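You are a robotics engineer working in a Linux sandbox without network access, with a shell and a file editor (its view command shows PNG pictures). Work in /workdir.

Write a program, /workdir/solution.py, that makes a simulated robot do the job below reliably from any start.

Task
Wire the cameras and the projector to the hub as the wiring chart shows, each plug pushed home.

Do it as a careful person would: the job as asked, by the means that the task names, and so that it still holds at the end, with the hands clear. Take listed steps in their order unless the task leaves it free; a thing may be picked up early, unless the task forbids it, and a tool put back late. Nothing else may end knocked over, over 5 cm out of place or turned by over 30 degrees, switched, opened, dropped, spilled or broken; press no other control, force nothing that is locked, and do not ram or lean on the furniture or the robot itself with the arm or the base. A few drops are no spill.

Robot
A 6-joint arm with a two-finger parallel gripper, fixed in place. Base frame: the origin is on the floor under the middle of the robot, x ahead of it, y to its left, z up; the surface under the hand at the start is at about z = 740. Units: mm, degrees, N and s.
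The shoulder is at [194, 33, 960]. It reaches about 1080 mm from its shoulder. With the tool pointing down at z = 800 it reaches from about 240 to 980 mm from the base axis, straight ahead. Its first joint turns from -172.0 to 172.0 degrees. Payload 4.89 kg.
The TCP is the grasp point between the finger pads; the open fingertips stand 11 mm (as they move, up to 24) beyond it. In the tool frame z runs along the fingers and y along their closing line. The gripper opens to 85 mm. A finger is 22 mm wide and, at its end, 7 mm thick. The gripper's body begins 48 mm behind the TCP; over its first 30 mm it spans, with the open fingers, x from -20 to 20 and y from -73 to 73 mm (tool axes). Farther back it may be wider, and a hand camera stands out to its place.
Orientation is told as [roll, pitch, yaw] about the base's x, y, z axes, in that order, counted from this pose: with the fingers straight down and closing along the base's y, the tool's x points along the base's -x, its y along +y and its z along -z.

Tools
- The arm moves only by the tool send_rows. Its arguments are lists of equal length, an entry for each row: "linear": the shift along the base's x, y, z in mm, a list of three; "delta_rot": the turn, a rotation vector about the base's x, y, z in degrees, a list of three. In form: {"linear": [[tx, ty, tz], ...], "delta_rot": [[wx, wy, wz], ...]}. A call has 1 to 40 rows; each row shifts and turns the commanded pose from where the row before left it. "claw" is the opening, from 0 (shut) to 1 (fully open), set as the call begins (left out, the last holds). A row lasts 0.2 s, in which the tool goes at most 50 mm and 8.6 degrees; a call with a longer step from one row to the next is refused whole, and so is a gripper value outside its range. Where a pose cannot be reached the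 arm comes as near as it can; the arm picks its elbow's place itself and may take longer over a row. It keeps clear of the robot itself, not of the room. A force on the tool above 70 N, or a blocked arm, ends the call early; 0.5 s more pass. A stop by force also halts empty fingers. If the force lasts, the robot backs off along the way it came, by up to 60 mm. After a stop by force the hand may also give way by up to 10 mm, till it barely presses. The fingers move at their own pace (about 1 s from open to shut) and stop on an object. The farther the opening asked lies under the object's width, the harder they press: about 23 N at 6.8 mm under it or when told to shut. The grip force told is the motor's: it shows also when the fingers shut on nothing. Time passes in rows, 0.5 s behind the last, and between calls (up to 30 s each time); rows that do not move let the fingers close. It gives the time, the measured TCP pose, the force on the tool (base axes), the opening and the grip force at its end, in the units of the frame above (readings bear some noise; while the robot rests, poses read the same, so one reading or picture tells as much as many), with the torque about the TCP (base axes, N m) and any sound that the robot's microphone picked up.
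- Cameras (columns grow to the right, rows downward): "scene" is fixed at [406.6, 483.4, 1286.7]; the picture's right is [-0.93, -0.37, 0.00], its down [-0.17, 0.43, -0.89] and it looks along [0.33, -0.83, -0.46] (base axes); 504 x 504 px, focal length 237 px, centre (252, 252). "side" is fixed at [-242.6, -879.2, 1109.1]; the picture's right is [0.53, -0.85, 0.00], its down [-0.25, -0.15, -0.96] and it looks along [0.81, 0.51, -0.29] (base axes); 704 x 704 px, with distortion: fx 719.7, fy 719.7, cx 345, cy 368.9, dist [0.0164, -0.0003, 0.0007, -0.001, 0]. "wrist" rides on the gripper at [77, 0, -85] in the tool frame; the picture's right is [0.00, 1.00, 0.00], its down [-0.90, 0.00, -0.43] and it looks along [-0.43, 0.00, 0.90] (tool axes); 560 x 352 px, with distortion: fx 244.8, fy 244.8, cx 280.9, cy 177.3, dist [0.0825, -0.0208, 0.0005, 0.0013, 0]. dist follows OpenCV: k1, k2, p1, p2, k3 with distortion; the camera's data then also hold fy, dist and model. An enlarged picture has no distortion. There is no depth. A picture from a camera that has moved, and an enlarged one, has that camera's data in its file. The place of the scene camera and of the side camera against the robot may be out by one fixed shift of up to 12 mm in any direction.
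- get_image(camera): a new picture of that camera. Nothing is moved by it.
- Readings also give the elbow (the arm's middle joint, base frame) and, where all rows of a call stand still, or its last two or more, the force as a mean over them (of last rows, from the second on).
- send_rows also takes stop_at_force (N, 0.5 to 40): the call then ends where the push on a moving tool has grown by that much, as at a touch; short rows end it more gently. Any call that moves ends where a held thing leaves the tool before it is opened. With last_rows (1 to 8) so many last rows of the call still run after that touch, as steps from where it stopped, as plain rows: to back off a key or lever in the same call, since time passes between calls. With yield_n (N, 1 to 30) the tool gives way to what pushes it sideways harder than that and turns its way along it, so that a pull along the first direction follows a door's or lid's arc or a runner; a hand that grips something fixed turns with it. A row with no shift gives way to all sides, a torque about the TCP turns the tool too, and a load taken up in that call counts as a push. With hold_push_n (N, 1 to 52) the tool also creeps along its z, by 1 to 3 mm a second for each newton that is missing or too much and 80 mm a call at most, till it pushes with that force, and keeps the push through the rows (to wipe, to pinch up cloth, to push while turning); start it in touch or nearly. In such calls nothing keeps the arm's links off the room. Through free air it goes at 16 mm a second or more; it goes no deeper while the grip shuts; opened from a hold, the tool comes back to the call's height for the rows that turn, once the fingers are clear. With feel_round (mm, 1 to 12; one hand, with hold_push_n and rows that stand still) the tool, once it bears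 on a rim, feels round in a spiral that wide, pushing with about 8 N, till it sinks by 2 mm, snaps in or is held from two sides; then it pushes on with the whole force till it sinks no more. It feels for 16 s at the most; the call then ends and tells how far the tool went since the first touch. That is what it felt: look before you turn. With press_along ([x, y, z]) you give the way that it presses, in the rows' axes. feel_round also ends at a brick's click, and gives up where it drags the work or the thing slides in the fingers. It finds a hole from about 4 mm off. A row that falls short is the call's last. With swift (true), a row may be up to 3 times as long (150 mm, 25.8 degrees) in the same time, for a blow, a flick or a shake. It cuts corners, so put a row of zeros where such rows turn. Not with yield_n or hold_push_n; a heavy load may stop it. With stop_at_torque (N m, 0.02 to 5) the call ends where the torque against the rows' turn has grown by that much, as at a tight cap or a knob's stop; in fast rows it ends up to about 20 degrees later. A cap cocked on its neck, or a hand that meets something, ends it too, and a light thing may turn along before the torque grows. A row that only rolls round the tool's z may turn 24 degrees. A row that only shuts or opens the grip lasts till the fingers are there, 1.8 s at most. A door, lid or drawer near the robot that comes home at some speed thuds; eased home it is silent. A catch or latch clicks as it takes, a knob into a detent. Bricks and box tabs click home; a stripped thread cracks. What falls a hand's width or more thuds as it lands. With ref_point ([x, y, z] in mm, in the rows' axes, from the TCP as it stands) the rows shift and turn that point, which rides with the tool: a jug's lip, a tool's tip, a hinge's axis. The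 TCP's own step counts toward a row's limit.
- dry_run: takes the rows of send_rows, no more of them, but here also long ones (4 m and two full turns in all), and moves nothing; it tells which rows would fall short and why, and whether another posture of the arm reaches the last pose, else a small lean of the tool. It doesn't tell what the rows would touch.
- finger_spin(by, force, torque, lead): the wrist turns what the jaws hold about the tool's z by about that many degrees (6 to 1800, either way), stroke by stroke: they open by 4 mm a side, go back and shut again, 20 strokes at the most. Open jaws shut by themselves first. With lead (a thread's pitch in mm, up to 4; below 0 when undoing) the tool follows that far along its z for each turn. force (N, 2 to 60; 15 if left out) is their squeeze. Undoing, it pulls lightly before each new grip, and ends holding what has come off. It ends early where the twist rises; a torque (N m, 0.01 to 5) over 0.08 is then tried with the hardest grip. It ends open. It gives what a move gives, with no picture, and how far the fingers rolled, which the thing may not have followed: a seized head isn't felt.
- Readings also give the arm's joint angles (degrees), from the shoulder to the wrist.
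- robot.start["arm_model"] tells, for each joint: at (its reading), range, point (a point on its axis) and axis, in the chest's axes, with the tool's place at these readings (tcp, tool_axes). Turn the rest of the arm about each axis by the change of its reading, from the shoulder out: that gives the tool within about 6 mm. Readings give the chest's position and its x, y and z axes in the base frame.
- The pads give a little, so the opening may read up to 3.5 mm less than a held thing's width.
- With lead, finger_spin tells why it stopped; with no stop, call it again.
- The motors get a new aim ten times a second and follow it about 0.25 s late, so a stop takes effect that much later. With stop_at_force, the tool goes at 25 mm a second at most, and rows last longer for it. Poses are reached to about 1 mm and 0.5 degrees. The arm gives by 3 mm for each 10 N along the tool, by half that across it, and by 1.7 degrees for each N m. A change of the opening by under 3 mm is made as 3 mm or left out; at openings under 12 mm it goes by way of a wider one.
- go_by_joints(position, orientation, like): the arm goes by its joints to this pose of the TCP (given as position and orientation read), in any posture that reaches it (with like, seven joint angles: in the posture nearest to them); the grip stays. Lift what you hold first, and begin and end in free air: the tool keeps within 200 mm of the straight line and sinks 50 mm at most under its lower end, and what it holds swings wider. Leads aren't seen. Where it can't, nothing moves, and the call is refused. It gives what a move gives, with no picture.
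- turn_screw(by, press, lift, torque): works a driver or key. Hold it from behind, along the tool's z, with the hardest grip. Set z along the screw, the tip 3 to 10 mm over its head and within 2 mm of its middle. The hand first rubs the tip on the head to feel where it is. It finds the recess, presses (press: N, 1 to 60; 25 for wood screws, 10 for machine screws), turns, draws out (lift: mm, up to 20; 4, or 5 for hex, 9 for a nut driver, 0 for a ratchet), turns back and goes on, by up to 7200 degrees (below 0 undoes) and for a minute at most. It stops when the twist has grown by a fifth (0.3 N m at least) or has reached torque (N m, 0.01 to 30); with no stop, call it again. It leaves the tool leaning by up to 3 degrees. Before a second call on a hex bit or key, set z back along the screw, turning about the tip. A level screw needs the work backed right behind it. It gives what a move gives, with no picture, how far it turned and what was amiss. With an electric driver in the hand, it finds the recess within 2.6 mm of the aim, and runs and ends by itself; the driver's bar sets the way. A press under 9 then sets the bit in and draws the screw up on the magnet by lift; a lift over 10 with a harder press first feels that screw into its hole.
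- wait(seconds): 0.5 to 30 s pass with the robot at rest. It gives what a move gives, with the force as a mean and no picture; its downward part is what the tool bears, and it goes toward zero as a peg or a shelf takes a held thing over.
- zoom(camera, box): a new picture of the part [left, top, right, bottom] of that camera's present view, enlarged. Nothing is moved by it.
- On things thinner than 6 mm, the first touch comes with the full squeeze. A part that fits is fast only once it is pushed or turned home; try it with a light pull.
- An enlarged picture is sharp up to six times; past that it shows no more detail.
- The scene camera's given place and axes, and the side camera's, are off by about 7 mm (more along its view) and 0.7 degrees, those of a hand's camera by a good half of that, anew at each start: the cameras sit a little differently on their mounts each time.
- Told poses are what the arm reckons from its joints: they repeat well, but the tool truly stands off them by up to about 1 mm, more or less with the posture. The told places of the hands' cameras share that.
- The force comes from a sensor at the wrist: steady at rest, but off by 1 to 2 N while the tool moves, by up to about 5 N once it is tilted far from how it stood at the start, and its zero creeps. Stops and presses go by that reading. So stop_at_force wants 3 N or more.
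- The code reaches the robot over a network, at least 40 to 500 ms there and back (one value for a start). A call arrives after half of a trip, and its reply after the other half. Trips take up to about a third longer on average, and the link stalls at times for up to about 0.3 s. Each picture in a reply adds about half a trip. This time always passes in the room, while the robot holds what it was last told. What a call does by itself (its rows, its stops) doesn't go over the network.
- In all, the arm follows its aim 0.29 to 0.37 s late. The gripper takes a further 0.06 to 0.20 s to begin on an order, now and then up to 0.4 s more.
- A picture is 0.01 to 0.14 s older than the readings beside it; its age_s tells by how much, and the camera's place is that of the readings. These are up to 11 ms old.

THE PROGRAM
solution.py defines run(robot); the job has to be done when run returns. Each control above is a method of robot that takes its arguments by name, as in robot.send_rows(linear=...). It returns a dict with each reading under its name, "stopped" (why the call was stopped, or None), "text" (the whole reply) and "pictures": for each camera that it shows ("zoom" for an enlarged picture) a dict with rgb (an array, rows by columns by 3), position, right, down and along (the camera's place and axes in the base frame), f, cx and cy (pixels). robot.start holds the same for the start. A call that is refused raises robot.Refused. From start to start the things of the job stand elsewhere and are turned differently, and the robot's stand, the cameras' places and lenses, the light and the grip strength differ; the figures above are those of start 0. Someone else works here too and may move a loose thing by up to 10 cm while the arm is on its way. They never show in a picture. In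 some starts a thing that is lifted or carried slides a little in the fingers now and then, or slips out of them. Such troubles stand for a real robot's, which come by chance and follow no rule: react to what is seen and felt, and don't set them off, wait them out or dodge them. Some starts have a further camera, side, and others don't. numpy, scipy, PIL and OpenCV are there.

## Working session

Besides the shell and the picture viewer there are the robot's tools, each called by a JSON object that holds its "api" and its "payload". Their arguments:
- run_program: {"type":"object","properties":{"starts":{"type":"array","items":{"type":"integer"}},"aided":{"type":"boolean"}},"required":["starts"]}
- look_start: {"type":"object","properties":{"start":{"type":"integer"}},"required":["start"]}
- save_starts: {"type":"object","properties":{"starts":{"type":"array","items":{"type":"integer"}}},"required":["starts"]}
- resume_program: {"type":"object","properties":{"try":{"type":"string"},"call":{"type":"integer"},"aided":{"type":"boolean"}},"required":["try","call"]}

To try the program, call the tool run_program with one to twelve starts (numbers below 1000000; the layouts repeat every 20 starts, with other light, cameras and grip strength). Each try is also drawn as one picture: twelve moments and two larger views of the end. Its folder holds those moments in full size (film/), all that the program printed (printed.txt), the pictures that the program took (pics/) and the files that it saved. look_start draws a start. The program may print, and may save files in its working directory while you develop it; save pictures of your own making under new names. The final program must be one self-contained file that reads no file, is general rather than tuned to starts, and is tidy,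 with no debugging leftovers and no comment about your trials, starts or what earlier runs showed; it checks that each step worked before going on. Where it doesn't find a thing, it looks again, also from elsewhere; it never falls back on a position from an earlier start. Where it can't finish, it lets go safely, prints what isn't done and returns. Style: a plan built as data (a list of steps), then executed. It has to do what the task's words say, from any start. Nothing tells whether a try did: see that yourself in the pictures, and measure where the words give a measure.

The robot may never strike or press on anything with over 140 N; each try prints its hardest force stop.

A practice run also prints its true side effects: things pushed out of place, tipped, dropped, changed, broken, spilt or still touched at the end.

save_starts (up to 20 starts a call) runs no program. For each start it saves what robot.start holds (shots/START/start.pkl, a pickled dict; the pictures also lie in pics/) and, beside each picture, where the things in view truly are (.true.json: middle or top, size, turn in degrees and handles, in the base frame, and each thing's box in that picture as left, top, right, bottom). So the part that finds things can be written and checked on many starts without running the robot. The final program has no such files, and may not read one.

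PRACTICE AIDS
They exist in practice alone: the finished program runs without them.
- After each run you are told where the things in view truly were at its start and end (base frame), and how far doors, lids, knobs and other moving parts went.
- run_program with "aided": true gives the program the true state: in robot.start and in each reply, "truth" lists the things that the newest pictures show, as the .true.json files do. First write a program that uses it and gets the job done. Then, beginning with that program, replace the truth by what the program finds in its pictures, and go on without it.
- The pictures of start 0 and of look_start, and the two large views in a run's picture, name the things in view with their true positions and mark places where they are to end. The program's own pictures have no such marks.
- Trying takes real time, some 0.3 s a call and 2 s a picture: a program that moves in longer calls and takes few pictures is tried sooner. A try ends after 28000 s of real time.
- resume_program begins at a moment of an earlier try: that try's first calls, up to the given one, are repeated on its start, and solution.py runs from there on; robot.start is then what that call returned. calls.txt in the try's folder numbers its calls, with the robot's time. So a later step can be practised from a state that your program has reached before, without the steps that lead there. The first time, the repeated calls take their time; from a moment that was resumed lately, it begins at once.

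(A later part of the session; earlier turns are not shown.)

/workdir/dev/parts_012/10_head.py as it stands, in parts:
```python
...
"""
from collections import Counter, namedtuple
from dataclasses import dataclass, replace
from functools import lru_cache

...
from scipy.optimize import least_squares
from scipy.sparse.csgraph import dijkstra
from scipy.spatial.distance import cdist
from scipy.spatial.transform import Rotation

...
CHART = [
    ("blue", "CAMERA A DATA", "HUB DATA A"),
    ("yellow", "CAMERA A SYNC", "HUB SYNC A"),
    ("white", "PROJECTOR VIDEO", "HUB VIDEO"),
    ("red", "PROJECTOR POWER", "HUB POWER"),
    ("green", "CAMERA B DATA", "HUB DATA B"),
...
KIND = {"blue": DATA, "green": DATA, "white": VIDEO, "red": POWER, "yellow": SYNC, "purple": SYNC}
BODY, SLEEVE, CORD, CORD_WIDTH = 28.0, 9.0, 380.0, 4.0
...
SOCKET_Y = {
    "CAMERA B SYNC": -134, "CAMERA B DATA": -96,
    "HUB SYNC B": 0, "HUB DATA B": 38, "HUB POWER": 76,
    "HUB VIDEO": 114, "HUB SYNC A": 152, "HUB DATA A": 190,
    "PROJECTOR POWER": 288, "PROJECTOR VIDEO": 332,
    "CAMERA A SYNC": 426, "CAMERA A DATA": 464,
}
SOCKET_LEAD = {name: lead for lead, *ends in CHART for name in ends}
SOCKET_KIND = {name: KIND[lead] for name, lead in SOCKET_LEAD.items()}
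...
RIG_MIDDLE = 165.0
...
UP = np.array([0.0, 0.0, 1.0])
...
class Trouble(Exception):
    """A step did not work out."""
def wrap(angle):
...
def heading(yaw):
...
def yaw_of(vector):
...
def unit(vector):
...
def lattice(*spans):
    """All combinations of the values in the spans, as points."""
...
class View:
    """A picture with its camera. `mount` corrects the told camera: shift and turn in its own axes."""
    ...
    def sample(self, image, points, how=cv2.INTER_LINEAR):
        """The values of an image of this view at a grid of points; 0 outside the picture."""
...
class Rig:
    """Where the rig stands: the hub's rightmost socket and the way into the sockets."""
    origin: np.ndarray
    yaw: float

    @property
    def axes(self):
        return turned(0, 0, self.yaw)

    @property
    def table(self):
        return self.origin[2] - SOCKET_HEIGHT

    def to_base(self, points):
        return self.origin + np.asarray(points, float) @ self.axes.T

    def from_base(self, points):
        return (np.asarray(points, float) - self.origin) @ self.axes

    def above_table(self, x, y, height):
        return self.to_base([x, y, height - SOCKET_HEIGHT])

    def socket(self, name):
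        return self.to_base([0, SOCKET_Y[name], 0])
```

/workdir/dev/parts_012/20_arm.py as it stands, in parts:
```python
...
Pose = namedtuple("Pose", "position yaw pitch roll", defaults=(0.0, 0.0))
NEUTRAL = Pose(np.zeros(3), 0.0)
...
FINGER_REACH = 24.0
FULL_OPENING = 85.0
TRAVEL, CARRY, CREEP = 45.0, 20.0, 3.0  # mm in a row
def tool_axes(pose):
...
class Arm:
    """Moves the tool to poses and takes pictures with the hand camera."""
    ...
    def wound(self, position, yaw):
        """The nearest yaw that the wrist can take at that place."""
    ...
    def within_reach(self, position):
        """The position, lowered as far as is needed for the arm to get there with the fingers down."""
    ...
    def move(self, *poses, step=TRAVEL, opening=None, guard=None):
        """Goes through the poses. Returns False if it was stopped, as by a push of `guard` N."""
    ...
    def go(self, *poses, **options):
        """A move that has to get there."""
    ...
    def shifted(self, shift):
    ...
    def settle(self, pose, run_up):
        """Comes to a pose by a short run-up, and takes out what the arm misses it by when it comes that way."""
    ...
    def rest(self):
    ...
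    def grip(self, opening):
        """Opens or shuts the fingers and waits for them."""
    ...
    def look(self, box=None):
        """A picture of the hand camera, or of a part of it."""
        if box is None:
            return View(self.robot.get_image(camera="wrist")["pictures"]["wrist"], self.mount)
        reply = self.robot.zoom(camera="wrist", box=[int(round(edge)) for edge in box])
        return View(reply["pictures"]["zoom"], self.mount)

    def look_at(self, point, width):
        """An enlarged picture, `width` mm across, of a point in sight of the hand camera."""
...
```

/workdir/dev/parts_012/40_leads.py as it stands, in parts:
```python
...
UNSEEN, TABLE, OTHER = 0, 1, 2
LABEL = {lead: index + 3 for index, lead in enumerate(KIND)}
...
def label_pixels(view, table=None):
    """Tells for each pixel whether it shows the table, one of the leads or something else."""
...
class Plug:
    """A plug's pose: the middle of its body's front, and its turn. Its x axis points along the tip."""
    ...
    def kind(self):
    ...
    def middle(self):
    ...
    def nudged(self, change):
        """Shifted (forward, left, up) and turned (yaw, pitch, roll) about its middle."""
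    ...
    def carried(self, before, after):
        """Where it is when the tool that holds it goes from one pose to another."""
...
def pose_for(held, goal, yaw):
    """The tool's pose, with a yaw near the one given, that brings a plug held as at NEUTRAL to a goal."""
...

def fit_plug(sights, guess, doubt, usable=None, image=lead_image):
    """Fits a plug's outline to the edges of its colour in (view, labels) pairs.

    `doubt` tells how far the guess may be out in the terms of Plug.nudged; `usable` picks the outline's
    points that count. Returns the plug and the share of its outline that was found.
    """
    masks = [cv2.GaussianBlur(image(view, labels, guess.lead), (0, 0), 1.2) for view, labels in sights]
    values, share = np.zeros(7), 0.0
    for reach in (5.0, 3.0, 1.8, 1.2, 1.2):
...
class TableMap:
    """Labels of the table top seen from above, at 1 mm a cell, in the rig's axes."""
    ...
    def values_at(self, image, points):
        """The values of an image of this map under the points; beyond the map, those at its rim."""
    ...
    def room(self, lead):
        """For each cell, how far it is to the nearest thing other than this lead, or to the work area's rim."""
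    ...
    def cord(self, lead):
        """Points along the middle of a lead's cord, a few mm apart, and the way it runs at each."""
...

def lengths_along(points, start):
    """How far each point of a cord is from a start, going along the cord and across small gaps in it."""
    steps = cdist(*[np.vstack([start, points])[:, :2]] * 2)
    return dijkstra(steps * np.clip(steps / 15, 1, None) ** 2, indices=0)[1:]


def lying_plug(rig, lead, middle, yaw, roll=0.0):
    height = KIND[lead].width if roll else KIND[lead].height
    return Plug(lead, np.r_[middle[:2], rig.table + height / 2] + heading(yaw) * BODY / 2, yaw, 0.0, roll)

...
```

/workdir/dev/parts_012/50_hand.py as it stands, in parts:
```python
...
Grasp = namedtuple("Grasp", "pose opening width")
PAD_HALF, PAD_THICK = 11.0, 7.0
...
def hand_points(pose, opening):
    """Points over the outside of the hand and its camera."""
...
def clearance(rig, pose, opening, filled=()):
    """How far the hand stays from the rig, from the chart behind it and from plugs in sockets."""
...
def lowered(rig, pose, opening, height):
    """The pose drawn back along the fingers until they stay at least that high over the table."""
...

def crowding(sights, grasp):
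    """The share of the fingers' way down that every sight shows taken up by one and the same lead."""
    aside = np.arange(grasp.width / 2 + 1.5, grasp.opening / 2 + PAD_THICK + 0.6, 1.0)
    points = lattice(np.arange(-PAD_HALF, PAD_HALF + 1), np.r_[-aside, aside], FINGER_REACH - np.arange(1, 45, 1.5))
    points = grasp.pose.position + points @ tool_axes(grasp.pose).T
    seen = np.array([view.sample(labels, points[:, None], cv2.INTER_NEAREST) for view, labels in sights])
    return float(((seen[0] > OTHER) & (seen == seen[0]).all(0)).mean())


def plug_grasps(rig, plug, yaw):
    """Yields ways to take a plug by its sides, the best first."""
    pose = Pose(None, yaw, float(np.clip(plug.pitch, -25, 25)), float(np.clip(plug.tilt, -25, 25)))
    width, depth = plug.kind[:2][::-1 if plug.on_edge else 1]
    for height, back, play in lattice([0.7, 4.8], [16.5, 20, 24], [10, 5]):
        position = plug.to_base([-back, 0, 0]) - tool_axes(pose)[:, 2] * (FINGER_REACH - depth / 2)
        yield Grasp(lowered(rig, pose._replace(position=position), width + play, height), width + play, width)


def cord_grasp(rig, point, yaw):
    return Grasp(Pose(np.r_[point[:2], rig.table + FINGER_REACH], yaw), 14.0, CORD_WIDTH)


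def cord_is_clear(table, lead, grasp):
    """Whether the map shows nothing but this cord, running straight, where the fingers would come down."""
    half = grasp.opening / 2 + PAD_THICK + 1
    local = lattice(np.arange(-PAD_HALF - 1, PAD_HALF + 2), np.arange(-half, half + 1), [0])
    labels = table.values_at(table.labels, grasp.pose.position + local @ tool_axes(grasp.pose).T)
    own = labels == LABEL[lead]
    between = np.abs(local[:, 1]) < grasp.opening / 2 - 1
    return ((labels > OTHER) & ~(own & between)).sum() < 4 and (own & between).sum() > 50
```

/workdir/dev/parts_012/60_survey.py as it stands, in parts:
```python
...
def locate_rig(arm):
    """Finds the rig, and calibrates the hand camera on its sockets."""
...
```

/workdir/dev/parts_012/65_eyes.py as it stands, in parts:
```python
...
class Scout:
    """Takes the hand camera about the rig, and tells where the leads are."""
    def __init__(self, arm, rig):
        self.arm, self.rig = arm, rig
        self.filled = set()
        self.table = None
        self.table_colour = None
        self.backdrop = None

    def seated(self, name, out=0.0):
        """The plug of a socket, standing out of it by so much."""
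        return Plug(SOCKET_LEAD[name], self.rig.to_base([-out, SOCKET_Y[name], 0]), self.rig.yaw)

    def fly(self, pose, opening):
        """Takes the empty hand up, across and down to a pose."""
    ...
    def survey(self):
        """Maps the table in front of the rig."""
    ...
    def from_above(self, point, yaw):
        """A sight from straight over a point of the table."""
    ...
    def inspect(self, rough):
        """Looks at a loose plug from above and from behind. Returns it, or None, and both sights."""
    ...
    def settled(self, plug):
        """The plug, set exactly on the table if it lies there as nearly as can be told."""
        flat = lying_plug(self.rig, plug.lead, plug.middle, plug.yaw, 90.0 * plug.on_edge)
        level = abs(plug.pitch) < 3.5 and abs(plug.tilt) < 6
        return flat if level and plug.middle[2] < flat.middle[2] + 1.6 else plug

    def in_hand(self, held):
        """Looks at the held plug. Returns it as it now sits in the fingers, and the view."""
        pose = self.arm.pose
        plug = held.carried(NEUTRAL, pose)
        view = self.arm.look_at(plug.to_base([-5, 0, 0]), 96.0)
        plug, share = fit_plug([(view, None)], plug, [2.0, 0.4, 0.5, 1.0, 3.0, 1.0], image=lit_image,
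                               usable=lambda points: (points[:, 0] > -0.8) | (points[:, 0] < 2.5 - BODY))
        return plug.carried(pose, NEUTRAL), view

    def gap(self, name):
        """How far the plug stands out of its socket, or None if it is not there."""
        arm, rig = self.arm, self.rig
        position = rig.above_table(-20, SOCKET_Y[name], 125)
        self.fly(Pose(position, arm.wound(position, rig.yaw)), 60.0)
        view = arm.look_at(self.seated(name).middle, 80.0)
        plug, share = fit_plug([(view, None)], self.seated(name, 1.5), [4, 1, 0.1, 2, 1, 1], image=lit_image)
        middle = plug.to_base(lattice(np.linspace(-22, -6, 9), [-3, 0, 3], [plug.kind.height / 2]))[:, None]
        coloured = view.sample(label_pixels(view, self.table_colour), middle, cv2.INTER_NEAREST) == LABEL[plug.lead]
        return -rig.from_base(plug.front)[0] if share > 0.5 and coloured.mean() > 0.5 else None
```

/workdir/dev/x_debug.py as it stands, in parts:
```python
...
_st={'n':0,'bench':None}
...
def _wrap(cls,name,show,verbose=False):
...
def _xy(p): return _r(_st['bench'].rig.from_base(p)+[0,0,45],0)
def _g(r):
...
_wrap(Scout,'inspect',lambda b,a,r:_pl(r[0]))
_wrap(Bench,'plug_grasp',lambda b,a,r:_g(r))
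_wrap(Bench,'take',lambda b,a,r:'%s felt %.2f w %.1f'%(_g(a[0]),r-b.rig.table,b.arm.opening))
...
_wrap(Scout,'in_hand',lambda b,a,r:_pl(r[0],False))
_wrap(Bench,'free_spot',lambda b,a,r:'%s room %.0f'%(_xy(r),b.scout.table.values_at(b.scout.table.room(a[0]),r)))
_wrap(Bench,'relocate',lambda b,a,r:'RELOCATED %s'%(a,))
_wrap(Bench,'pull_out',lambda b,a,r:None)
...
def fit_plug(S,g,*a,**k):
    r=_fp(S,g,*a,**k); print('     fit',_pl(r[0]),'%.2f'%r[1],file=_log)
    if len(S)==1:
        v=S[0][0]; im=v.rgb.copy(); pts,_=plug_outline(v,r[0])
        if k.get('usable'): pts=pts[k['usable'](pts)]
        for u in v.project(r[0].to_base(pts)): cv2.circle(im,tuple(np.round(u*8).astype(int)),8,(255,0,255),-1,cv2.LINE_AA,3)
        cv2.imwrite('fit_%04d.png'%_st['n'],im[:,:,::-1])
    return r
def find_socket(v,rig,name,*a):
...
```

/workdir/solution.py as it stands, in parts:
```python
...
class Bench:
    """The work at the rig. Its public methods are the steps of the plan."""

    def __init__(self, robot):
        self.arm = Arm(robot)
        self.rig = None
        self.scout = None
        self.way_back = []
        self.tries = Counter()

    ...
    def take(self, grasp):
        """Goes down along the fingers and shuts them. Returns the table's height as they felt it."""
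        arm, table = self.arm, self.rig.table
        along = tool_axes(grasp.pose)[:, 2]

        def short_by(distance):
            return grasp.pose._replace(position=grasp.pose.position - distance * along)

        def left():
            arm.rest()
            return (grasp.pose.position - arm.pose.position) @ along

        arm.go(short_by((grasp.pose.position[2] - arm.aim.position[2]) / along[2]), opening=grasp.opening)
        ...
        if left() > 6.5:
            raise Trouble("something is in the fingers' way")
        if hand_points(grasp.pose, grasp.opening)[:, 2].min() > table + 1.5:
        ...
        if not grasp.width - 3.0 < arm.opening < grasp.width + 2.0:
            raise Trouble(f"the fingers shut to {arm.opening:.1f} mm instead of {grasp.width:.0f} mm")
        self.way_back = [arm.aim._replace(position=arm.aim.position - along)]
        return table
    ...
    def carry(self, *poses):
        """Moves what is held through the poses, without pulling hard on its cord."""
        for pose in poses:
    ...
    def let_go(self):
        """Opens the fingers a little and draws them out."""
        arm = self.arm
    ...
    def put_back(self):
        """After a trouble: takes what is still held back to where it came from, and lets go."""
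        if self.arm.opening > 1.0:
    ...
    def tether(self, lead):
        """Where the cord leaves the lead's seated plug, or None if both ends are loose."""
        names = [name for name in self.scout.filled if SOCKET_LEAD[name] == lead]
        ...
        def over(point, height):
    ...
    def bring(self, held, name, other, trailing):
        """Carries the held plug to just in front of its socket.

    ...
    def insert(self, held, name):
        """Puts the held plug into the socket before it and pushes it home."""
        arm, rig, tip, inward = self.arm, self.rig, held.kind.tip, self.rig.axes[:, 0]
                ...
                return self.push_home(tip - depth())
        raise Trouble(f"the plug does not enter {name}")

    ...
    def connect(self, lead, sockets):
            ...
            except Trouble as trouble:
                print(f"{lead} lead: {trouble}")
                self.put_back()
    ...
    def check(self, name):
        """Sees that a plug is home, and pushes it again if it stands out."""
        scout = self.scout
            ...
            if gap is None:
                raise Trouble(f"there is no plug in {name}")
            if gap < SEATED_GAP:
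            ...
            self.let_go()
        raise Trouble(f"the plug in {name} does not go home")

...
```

```bash
cd /workdir; python3 - <<'E'
import re
def sub(path, old, new):
    s=open(path).read()
    assert s.count(old)==1, (path, old[:60], s.count(old))
    open(path,'w').write(s.replace(old,new))
H,A,L,G,E_='dev/parts/10_head.py','dev/parts/20_arm.py','dev/parts/40_leads.py','dev/parts/50_hand.py','dev/parts/65_eyes.py'
sub(H,'''from scipy.sparse.csgraph import dijkstra
from scipy.spatial.distance import cdist
''','')
sub(A,'''        if box is None:
            return View(self.robot.get_image(camera="wrist")["pictures"]["wrist"], self.mount)
        reply = self.robot.zoom(camera="wrist", box=[int(round(edge)) for edge in box])
        return View(reply["pictures"]["zoom"], self.mount)
''','''        for _ in range(4):
            if box is None:
                picture = self.robot.get_image(camera="wrist")["pictures"]["wrist"]
            else:
                picture = self.robot.zoom(camera="wrist", box=[int(round(edge)) for edge in box])["pictures"]["zoom"]
            overexposed = np.mean(picture["rgb"][..., 1] >= 253) > 0.15
            if not overexposed:
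                break
        return View(picture, self.mount)
''')
sub(L,'''    @property
    def on_edge(self):
        return self.kind.width > self.kind.height and abs(wrap(2 * self.roll)) > 90

    @property
    def tilt(self):
        """How far it is rolled from lying on one of its four sides."""
        return wrap(4 * self.roll) / 4
''','''    @property
    def is_flat(self):
        """Whether it has a flat tip. The others are round, and may lie and go in at any roll."""
        return self.kind.width > self.kind.height

    @property
    def on_edge(self):
        return self.is_flat and abs(wrap(2 * self.roll)) > 90

    @property
    def tilt(self):
        """How far a flat plug is rolled from lying on one of its four sides."""
        return wrap(4 * self.roll) / 4 if self.is_flat else 0.0
''')
sub(L,'''def lengths_along(points, start):
    """How far each point of a cord is from a start, going along the cord and across small gaps in it."""
    steps = cdist(*[np.vstack([start, points])[:, :2]] * 2)
    return dijkstra(steps * np.clip(steps / 15, 1, None) ** 2, indices=0)[1:]


def lying_plug(rig, lead, middle, yaw, roll=0.0):
    height = KIND[lead].width if roll else KIND[lead].height
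''','''def follow(points, yaws, start, way):
    """Follows a cord from a start, straight on at crossings. Yields (length gone, point, way on)."""
    length = 0.0
    while len(points) and length < CORD:
        steps = (points - start)[:, :2]
        distance = np.linalg.norm(steps, axis=1)
        turn = np.abs(wrap(np.degrees(np.arctan2(steps[:, 1], steps[:, 0])) - way))
        slant = wrap(2 * (yaws - way)) / 2
        cost = np.where((distance > 6) & (distance < 40) & (turn < 55), distance + 0.4 * (turn + np.abs(slant)), np.inf)
        best = cost.argmin()
        if cost[best] > 60:
            return
        length, start, way = length + distance[best], points[best], way + slant[best]
        yield length, start, way


def lying_plug(rig, lead, middle, yaw, roll=0.0):
    height = KIND[lead].width if roll else KIND[lead].height
''')
s=open(G).read()
s=s[:s.index('def crowding(')]+'''def crowding(sights, grasp):
    """The share of the fingers' way down that every sight shows taken up by one and the same lead."""
    aside = np.arange(grasp.width / 2 + 1.5, grasp.opening / 2 + PAD_THICK + 0.6, 1.0)
    points = lattice(np.arange(-PAD_HALF, PAD_HALF + 1), np.r_[-aside, aside], FINGER_REACH - np.arange(1, 45, 1.5))
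    points = grasp.pose.position + points @ tool_axes(grasp.pose).T
    seen = np.array([view.sample(labels, points[:, None], cv2.INTER_NEAREST) for view, labels in sights])
    return float(((seen[0] > OTHER) & (seen == seen[0]).all(0)).mean())


def plug_grasps(rig, plug, yaw):
    """Yields ways to take a plug by its sides, the best first."""
    pose = Pose(None, yaw, float(np.clip(plug.pitch, -25, 25)), float(np.clip(plug.tilt, -25, 25)))
    width, depth = plug.kind[:2][::-1 if plug.on_edge else 1]
    askew = np.radians(abs(plug.tilt - pose.roll))
    width = width * np.cos(askew) + depth * np.sin(askew)
    for height, back, play in lattice([0.7, 4.8 if plug.is_flat else 3.0], [16.5, 20, 24], [10, 5]):
        position = plug.to_base([-back, 0, 0]) - tool_axes(pose)[:, 2] * (FINGER_REACH - depth / 2)
        yield Grasp(lowered(rig, pose._replace(position=position), width + play, height), width + play, width)


def cord_grasp(rig, point, yaw):
    return Grasp(Pose(np.r_[point[:2], rig.table + FINGER_REACH], yaw), 14.0, CORD_WIDTH)


def cord_crowding(table, lead, grasp):
    """The share of the fingers' place on the map that leads take up, but for this cord running between them."""
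    half = grasp.opening / 2 + PAD_THICK + 1
    local = lattice(np.arange(-PAD_HALF - 1, PAD_HALF + 2), np.arange(-half, half + 1), [0])
    labels = table.values_at(table.labels, grasp.pose.position + local @ tool_axes(grasp.pose).T)
    wanted = (labels == LABEL[lead]) & (np.abs(local[:, 1]) < grasp.opening / 2 - 1)
    return float(((labels > OTHER) & ~wanted).mean()) if 50 < wanted.sum() < 190 else 1.0
'''
open(G,'w').write(s)

sub(E_,'''        self.filled = set()
''','''        self.filled = {}  # for each socket with a plug in it, that plug's roll
''')
sub(E_,'''        return Plug(SOCKET_LEAD[name], self.rig.to_base([-out, SOCKET_Y[name], 0]), self.rig.yaw)
''','''        front = self.rig.to_base([-out, SOCKET_Y[name], 0])
        return Plug(SOCKET_LEAD[name], front, self.rig.yaw, 0.0, self.filled.get(name, 0.0))
''')
sub(E_,'''        flat = lying_plug(self.rig, plug.lead, plug.middle, plug.yaw, 90.0 * plug.on_edge)
        level = abs(plug.pitch) < 3.5 and abs(plug.tilt) < 6
        return flat if level and plug.middle[2] < flat.middle[2] + 1.6 else plug
''','''        lying = lying_plug(self.rig, plug.lead, plug.middle, plug.yaw, 90.0 * plug.on_edge)
        if abs(plug.pitch) < 3.5 and abs(plug.tilt) < 6 and plug.middle[2] < lying.middle[2] + 1.6:
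            plug = replace(lying, roll=lying.roll if plug.is_flat else plug.roll)
        return plug if plug.is_flat else replace(plug, roll=wrap(4 * plug.roll) / 4)
''')
s=open(E_).read()
s=s[:s.index('    def in_hand(')]+'''    def in_hand(self, held):
        """Looks at the held plug. Returns it as it now sits in the fingers, and the view."""
        pose = self.arm.pose
        expected = held.carried(NEUTRAL, pose)
        view = self.arm.look_at(expected.to_base([-5, 0, 0]), 96.0)
        doubt = [2.0, 0.4, 0.5, 1.0, 3.0, 1.0 if held.is_flat else 4.0]
        plug, share = fit_plug([(view, None)], expected, doubt, lit_image, body_ends)
        if share < 0.8 or np.linalg.norm(plug.front - expected.front) > 3.5:
            raise Trouble("the plug has slid in the fingers")
        return plug.carried(pose, NEUTRAL), view

    def gap(self, name):
        """How far the plug stands out of its socket, or None if it is not there."""
        arm, rig = self.arm, self.rig
        position = rig.above_table(-20, SOCKET_Y[name], 125)
        self.fly(Pose(position, arm.wound(position, rig.yaw)), 60.0)
        view = arm.look_at(self.seated(name).middle, 80.0)
        labels = label_pixels(view, self.table_colour)
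        for out in (1.5, 6.0, 11.0):
            guess = self.seated(name, out)
            plug, share = fit_plug([(view, None)], guess, [4, 1, 0.1, 2, 1, 1 if guess.is_flat else 15], lit_image)
            top = plug.to_base(lattice(np.linspace(-22, -6, 9), [-3, 0, 3], [plug.kind.height / 2]))[:, None]
            if share > 0.7 and np.mean(view.sample(labels, top, cv2.INTER_NEAREST) == LABEL[plug.lead]) > 0.5:
                return -rig.from_base(plug.front)[0]
        return None
'''
open(E_,'w').write(s)
sub(L,'''def fit_plug(sights, guess, doubt, usable=None, image=lead_image):''','''def body_ends(points):
    """Picks the points of an outline that the fingers do not hide."""
    return (points[:, 0] > -0.8) | (points[:, 0] < 2.5 - BODY)


def fit_plug(sights, guess, doubt, image=lead_image, usable=None):''')
E
cat > dev/parts/70_bench.py <<'E'


# ---------------------------------------------------------------- handling the leads

CARRY_HEIGHT = 100.0
CORD_PULL, HOME_PUSH = 5.0, 38.0
SEATED_GAP = 1.2
# Offsets (left, up) at which a socket is tried.
PROBES = [(0, 0), (0, 1.3), (0, -1.3), (0.9, 0), (-0.9, 0), (0, 2.6), (0, -2.6)]

# A place to lay a plug, and how good it is.
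Spot = namedtuple("Spot", "place score")


class Bench:
    """The work at the rig."""

    def __init__(self, robot):
        self.arm = Arm(robot)
        self.rig = None
        self.scout = None
        self.way_back = []
        self.troubles = 0  # since the last plug went home
        self.moves = 0  # of the lead in work, since then

    # ---- taking and letting go

    def has_room(self, grasp):
        return clearance(self.rig, grasp.pose, grasp.opening, self.scout.filled) > 2.5

    def least_crowded(self, grasps, measure):
        """The first of the grasps that no cord is in the way of or, the more has failed, one that brushes cords."""
        best, least = None, min(0.01 * 4 ** self.troubles, 0.5)
        for grasp in filter(self.has_room, grasps):
            share = measure(grasp)
            if share < 0.002:
                return grasp
            if share < least:
                best, least = grasp, share
        return best

    def take(self, grasp):
        """Goes down along the fingers and shuts them. Returns the table's height as they felt it."""
        arm, table = self.arm, self.rig.table
        along = tool_axes(grasp.pose)[:, 2]

        def short_by(distance):
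            return grasp.pose._replace(position=grasp.pose.position - distance * along)

        def left():
            arm.rest()
            return (grasp.pose.position - arm.pose.position) @ along

        arm.go(short_by((grasp.pose.position[2] - arm.aim.position[2]) / along[2]), opening=grasp.opening)
        arm.move(short_by(3.0), guard=6.0)
        if left() > 6.5:
            raise Trouble("something is in the fingers' way")
        if hand_points(grasp.pose, grasp.opening)[:, 2].min() > table + 1.5:
            arm.go(grasp.pose)
        elif not arm.move(short_by(-3.0), step=0.7, guard=4.0):
            arm.go(short_by(left() + (1.0 if grasp.width > CORD_WIDTH else 0.0)))
            felt = hand_points(arm.aim, grasp.opening)[:, 2].min() - 1.0
            table = felt if abs(felt - table) < 1.5 else table
        arm.grip(0.0)
        if not 0.4 * grasp.width < arm.opening < grasp.width + 2.0:
            raise Trouble(f"the fingers shut to {arm.opening:.1f} mm instead of {grasp.width:.0f} mm")
        self.way_back = [arm.aim._replace(position=arm.aim.position - along)]
        return table

    def pick(self, plug, grasp):
        """Takes a plug. Returns it as it is held, or None if it is not held squarely by its narrow sides."""
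        plug = replace(plug, front=plug.front + (self.take(grasp) - self.rig.table) * UP)
        held = plug.carried(self.arm.pose, NEUTRAL)
        if abs(self.arm.opening - plug.kind.width) > 1.2:
            return None
        return Plug(plug.lead, held.front * [1, 0, 1], 0.0, held.pitch, 0.0 if plug.is_flat else held.roll)

    def carry(self, *poses):
        """Moves what is held through the poses, without pulling hard on its cord."""
        arm = self.arm
        unloaded = arm.force
        for pose in poses:
            pose = pose._replace(position=arm.within_reach(pose.position))
            self.way_back.append(arm.aim)
            for _ in range(3):
                arrived = arm.move(pose, step=CARRY, guard=CORD_PULL)
                if not arrived:
                    arm.rest()
                if arm.opening < 1.0:
                    raise Trouble("the lead has slipped out of the fingers")
                if arrived or np.linalg.norm(arm.force - unloaded) > CORD_PULL - 1.5:
                    break
            if not arrived:
                raise Trouble("the lead is caught, or the arm cannot get there")

    def let_go(self):
        """Opens the fingers a little and draws them out."""
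        arm = self.arm
        self.way_back = []
        arm.grip(min(max(arm.opening + 7.0, 13.0), FULL_OPENING))
        arm.move(arm.shifted(-50 * tool_axes(arm.aim)[:, 2]), guard=8.0)

    def put_back(self):
        """After a trouble: takes what is still held back to where it came from, and lets go."""
        for pose in self.way_back[::-1]:
            if self.arm.opening > 1.0:
                self.arm.move(pose, step=CARRY, guard=CORD_PULL + 3)
        self.let_go()

    # ---- moving a lead about

    def tether(self, lead):
        """Where the cord leaves the lead's seated plug, or None if both ends are loose."""
        names = [name for name in self.scout.filled if SOCKET_LEAD[name] == lead]
        return self.scout.seated(names[0]).to_base([-BODY - SLEEVE, 0, 0]) if names else None

    def free_spot(self, lead, anchor, near, far, favoured):
        """The place on the table with most room, about between `near` and `far` from an anchor."""
        table = self.scout.table
        distance = np.linalg.norm((table.places - anchor)[..., :2], axis=-1)
        score = np.minimum(table.room(lead), 60.0) - 0.4 * np.maximum(near - distance, 0) - np.maximum(distance - far, 0)
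        score -= 0.06 * np.linalg.norm(table.places - favoured, axis=-1)
        return Spot(table.places[np.unravel_index(score.argmax(), score.shape)], score.max())

    def landing(self, name):
        """Where to lay the other end of a loose lead when one end goes into this socket."""
        lead = SOCKET_LEAD[name]
        side = np.sign(np.mean([SOCKET_Y[end] for end in ENDS[lead]]) - SOCKET_Y[name])
        favoured = self.rig.above_table(-200, SOCKET_Y[name] + 260 * side, 0)
        return self.free_spot(lead, self.rig.socket(name), 260, 350, favoured)

    def rising(self):
        """The pose at carrying height straight over the hand's present place."""
        return Pose(np.r_[self.arm.aim.position[:2], self.rig.table + CARRY_HEIGHT], self.arm.aim.yaw)

    def lifted_way(self, spot, goal, hanging=CORD):
        """The way to a goal on which a loose lead is lifted clear, and laid out from a spot toward the goal."""
        start, onward = self.rising(), unit((goal.position - spot) * [1, 1, 0])
        course = goal.yaw + wrap(yaw_of(onward) - goal.yaw)
        top = np.r_[(spot + 30 * onward)[:2], self.rig.table + hanging + 75]
        return [start, Pose(np.r_[(0.6 * start.position + 0.4 * top)[:2], top[2]], (start.yaw + course) / 2),
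                Pose(top, course), Pose(top - 50 * UP, course),
                Pose(0.4 * top + 0.6 * goal.position + 45 * UP, course), goal]

    def tethered_way(self, tether, goal):
        """The way to a goal on which the slack of a lead that is plugged in at one end stays off the table."""
        rig, start = self.rig, self.rising()
        way = [start]
        for share in (0.25, 0.5, 0.75):
            place = start.position + share * (goal.position - start.position)
            x, y, _ = rig.from_base(place)
            height = np.sqrt(max(270 ** 2 - np.sum((place - tether)[:2] ** 2), 0))
            way.append(Pose(rig.above_table(min(x, -100), y, np.clip(height, CARRY_HEIGHT, 200)),
                            start.yaw + share * (goal.yaw - start.yaw)))
        return way + [goal]

    def lay_out(self, lead, length, roll=0.0):
        """Lays a lead so that a loose plug lies free. It is held `length` mm from that plug; `roll` tips it over."""
        arm, rig, here = self.arm, self.rig, self.arm.aim.position
        tether = self.tether(lead)
        self.moves += 1
        if tether is None:
            spot = self.free_spot(lead, here, 60, 240, rig.above_table(-210, rig.from_base(here)[1], 0)).place
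            place = self.free_spot(lead, spot, 220 - length, 300 - length, here).place
            yaw = yaw_of(place - spot)
        else:
            spot = self.free_spot(lead, tether, 250, 310, here).place
            yaw = yaw_of(spot - tether)
            place = spot - (length + BODY / 2 if length else 0.0) * heading(yaw)
            x, y, z = rig.from_base(place)
            place = rig.to_base([min(x, -85.0), y, z])
        end = Pose(np.r_[place[:2], rig.table + FINGER_REACH + 2.0], arm.wound(place, yaw))
        if roll:
            end = max((end._replace(roll=way) for way in (roll, -roll)), key=lambda pose: min(clearance(rig, pose, 25.0), 30))
            end = end._replace(position=place - tool_axes(end)[:, 2] * FINGER_REACH)
            end = end._replace(position=end.position + UP * (rig.table + 2.0 - hand_points(end, 20.0)[:, 2].min()))
        goal = Pose(np.r_[place[:2], rig.table + CARRY_HEIGHT], end.yaw)
        if tether is None:
            way = self.lifted_way(spot, goal, CORD - length)
        else:
            way = self.tethered_way(tether, goal._replace(position=goal.position + min(length, 20.0) * heading(yaw)))
        self.carry(*way, end._replace(position=end.position + 40 * UP))
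        arm.move(end, guard=CORD_PULL)
        self.let_go()

    def cord_holds(self, lead, rough):
        """Places on the cord, the best first, as (length to the loose plug, point, yaw toward that plug)."""
        points, yaws = self.scout.table.cord(lead)
        tether, holds = self.tether(lead), []
        if rough is not None:
            trail = follow(points, yaws, rough.to_base([-BODY - SLEEVE, 0, 0]), rough.yaw + 180)
            holds = [(length + SLEEVE, point, way + 180) for length, point, way in trail]
        elif tether is not None:
            trail = follow(points, yaws, tether, self.rig.yaw + 180)
            holds = [(CORD - length, point, way) for length, point, way in trail]
        wanted = (35, 70, 120)[(self.moves + self.troubles) % 3]
        holds = sorted((hold for hold in holds if 20 < hold[0] < CORD / 2), key=lambda hold: abs(hold[0] - wanted))
        far_out = [tether is None or np.linalg.norm(point - tether) > 130 for point in points]
        return holds + [(CORD / 2, point, yaw) for point, yaw in zip(points[far_out], yaws[far_out])]

    def pull_out(self, lead, rough):
        """Frees a plug that cannot be taken where it lies, by moving the lead by its cord."""
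        arm, rig, scout, looked = self.arm, self.rig, self.scout, []
        for length, point, yaw in self.cord_holds(lead, rough):
            if len(looked) == 4 or any(np.linalg.norm(point - other) < 25 for other in looked):
                continue
            grasp = cord_grasp(rig, point, arm.wound(point, yaw))
            if not self.least_crowded([grasp], partial(cord_crowding, scout.table, lead)):
                continue
            looked.append(point)
            close = TableMap(rig, [scout.from_above(point, grasp.pose.yaw)])
            nearest = sorted(zip(*close.cord(lead)), key=lambda entry: np.linalg.norm(entry[0] - point))[:8]
            grasps = [cord_grasp(rig, place, arm.wound(place, yaw + wrap(2 * (way - yaw)) / 2)) for place, way in nearest]
            grasp = self.least_crowded(grasps, partial(cord_crowding, close, lead))
            if grasp:
                self.take(grasp)
                return self.lay_out(lead, length)
        raise Trouble("it cannot be taken anywhere")

    # ---- plugging in

    def bring(self, held, name):
        """Carries the held plug to just in front of its socket."""
        rig, tether = self.rig, self.tether(held.lead)
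        front = Pose(rig.above_table(-100.0, SOCKET_Y[name], CARRY_HEIGHT), self.arm.wound(rig.socket(name), rig.yaw))
        way = self.lifted_way(self.landing(name).place, front) if tether is None else self.tethered_way(tether, front)
        before = pose_for(held, replace(self.scout.seated(name, held.kind.tip + 8), roll=held.roll), front.yaw)
        self.carry(*way, before._replace(position=before.position + rig.axes @ [-10, 0, 25]), before)

    def insert(self, held, name):
        """Puts the held plug into the socket before it and pushes it home."""
        arm, rig, tip, inward = self.arm, self.rig, held.kind.tip, self.rig.axes[:, 0]
        arm.rest()
        held, view = self.scout.in_hand(held)
        socket, seen = replace(self.scout.seated(name), roll=held.roll), find_socket(view, rig, name, 2.5)
        if seen is not None:
            socket = replace(socket, front=seen)
        for offset in PROBES:
            arm.settle(pose_for(held, socket.nudged(np.r_[-2.5 - tip, offset, 0, 0, 0]), arm.aim.yaw), 3.0 * inward)
            arm.move(arm.shifted(7.0 * inward), step=1.5, guard=14.0)
            arm.rest()
            depth = rig.from_base(held.carried(NEUTRAL, arm.pose).front)[0] + tip
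            if depth > 1.7:
                self.push_home(tip - depth)
                self.scout.filled[name] = held.roll
                return
        raise Trouble(f"the plug does not enter {name}")

    def push_home(self, distance):
        """Pushes the held plug on by a distance and firmly against the housing, and lets go."""
        arm = self.arm
        self.way_back = []
        arm.move(arm.shifted((distance + 9.0) * self.rig.axes[:, 0]), step=2.0, guard=HOME_PUSH)
        arm.rest()
        arm.go(arm.aim._replace(position=arm.pose.position - 0.5 * self.rig.axes[:, 0]))
        self.let_go()

    def secure(self, name):
        """Sees that a plug is home, and pushes it again if it stands out."""
        scout = self.scout
        for _ in range(3):
            gap = scout.gap(name)
            if gap is None:
                scout.filled.pop(name, None)
                raise Trouble(f"there is no plug in {name}")
            if gap < SEATED_GAP:
                return
            plug = scout.seated(name, gap)
            self.take(next(plug_grasps(self.rig, plug, self.arm.aim.yaw))._replace(opening=plug.kind.width + 7.0))
            self.push_home(gap)
        raise Trouble(f"the plug in {name} does not go home")

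    def loose_ends(self, lead, wanted):
        """Pairs loose plugs with the wanted sockets, the best first: that leaves the cord untwisted and has room."""
        free = sorted(set(ENDS[lead]) - set(self.scout.filled), key=SOCKET_Y.get)
        seen = self.scout.table.plugs(lead)
        plugs, spare = seen[:len(free)], seen[len(free):len(free) + 1]
        if len(plugs) == 2:
            left = heading(plugs[0].yaw + 90) + heading(plugs[1].yaw + 90)
            plugs.sort(key=lambda plug: plug.middle @ left)
        pairs = list(zip(plugs, free))
        untwisted = sorted((pair for pair in pairs if pair[1] in wanted), key=lambda pair: -self.landing(pair[1]).score)
        return untwisted + [(plug, wanted[0]) for plug in [plug for plug, name in pairs if name not in wanted] + spare]

    def plug_in(self, lead, wanted):
        """Plugs in one loose end of a lead or, if none can be taken well, moves it to where it can be."""
        scout = self.scout
        scout.survey()
        ends = self.loose_ends(lead, wanted)
        if self.troubles % 2:
            ends[:2] = ends[:2][::-1]
        for rough, name in ends if self.troubles % 4 != 3 else []:
            plug, sights = scout.inspect(rough)
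            grasps = plug_grasps(self.rig, plug, self.arm.wound(plug.middle, plug.yaw)) if plug else []
            grasp = self.least_crowded(grasps, partial(crowding, sights))
            if not grasp:
                continue
            held = self.pick(plug, grasp)
            if held is None:
                return self.lay_out(lead, 0.0, 50.0 * (-1) ** self.moves)
            self.bring(held, name)
            self.insert(held, name)
            self.secure(name)
            self.troubles = self.moves = 0
            return
        self.pull_out(lead, ends[0][0] if ends else None)

    # ---- the steps of the plan

    def find_rig(self):
        self.rig = locate_rig(self.arm)
        self.scout = Scout(self.arm, self.rig)

    def connect(self, *sockets):
        """Fills one or both sockets of a lead."""
        lead = SOCKET_LEAD[sockets[0]]
        self.troubles = self.moves = 0
        while wanted := [name for name in sockets if name not in self.scout.filled]:
            if self.troubles + self.moves >= 8:
                raise Trouble(f"the {lead} lead could not be plugged in")
            try:
                self.plug_in(lead, wanted)
            except Trouble as trouble:
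                print(f"{lead} lead: {trouble}")
                self.troubles += 1
                self.put_back()

    def confirm(self, name):
        """Looks at a socket once more, and fills it if its plug is not there."""
        try:
            return self.secure(name)
        except Trouble as trouble:
            if name in self.scout.filled:
                raise
            print(trouble)
        self.connect(name)

    def withdraw(self):
        """Takes the open hand up and away from the rig."""
        position = self.rig.above_table(-170, RIG_MIDDLE, 300)
        self.scout.fly(Pose(position, self.arm.wound(position, self.rig.yaw)), FULL_OPENING)
E
cat > dev/parts/80_plan.py <<'E'


# ---------------------------------------------------------------- the plan

Step = namedtuple("Step", "action sockets", defaults=((),))


def build_plan():
    """The steps of the job.

    A lead that is plugged in at both ends lies in a loop over the table in front of its sockets, so the leads
    under that loop have to be gone before. Yellow and green each lie under the other's loop: yellow is first
    taken away by its hub end, and finished once green is done.
    """
    camera_end, hub_end = ENDS["yellow"]
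    order = [ENDS["red"], ENDS["white"], (hub_end,), ENDS["purple"], ENDS["green"], (camera_end,), ENDS["blue"]]
    return [Step(Bench.find_rig),
            *(Step(Bench.connect, sockets) for sockets in order),
            *(Step(Bench.confirm, (name,)) for name in reversed(SOCKET_Y)),
            Step(Bench.withdraw)]


def run(robot):
    bench, open_sockets = Bench(robot), set(SOCKET_Y)
    for step in build_plan():
        try:
            step.action(bench, *step.sockets)
            if step.action is Bench.confirm:
                open_sockets -= set(step.sockets)
        except (Trouble, robot.Refused) as trouble:
            print(trouble)
            bench.put_back()
            if bench.rig is None:
                break
    if open_sockets:
        print("Not done: no plug is home in " + ", ".join(name for name in SOCKET_Y if name in open_sockets))
    else:
        print("Done: all twelve plugs are home.")
E
python3 - <<'E'
def sub(path, old, new):
    s=open(path).read()
    assert s.count(old)==1, (path, old[:60], s.count(old))
    open(path,'w').write(s.replace(old,new))
H='/workdir/dev/parts/10_head.py'
sub(H,'from collections import Counter, namedtuple','from collections import namedtuple')
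sub(H,'from functools import lru_cache','from functools import lru_cache, partial')
sub(H,'SOCKET_LEAD = {name: lead for lead, *ends in CHART for name in ends}','ENDS = {lead: (device, hub) for lead, device, hub in CHART}\nSOCKET_LEAD = {name: lead for lead, ends in ENDS.items() for name in ends}')
D='/workdir/dev/x_debug.py'
sub(D,"_wrap(Bench,'plug_grasp',lambda b,a,r:_g(r))","_wrap(Bench,'least_crowded',lambda b,a,r:None if (r is None and a[1].func is cord_crowding) else _g(r)+(' crowd %.3f'%a[1](r) if r else ''))")
sub(D,"_wrap(Bench,'free_spot',lambda b,a,r:'%s room %.0f'%(_xy(r),b.scout.table.values_at(b.scout.table.room(a[0]),r)))","_wrap(Bench,'lifted_way',lambda b,a,r:'%s room %.0f'%(_xy(a[0]),b.scout.table.values_at(b.scout.table.room(_st['lead']),a[0])))\n_pi=Bench.plug_in\ndef _pi2(b,lead,w):\n    _st['lead']=lead; return _pi(b,lead,w)\nBench.plug_in=_pi2")
sub(D,"_wrap(Bench,'relocate',lambda b,a,r:'RELOCATED %s'%(a,))","_wrap(Bench,'lay_out',lambda b,a,r:'RELOCATED %s at %s'%(a,_xy(b.arm.aim.position)))")
sub(D,"if k.get('usable'): pts=pts[k['usable'](pts)]","if len(a)>2: pts=pts[a[2](pts)]")
open(D,'a').write('''_wd=Bench.withdraw
def _wd2(b):
    b.scout.survey(); _wd(b)
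Bench.withdraw=_wd2
''')
E
cat dev/build.sh; dev/build.sh dev/x_debug.py; python3 -c "import solution; print(len(solution.build_plan()))"; rm -f log.txt
```

```text
#!/bin/bash
cd /workdir; cat dev/parts/*.py "$@" > solution.py; python3 -c "import ast;ast.parse(open('solution.py').read())"
21
```

```bash
cd /workdir; sed -i 's/return self.lay_out(lead, 0.0, 50.0 \* (-1) \*\* self.moves)/return self.lay_out(lead, 0.0, 50.0 * (-1) ** self.moves * plug.is_flat)/' dev/parts/70_bench.py; dev/build.sh dev/x_debug.py
```

```text
(no output)
```

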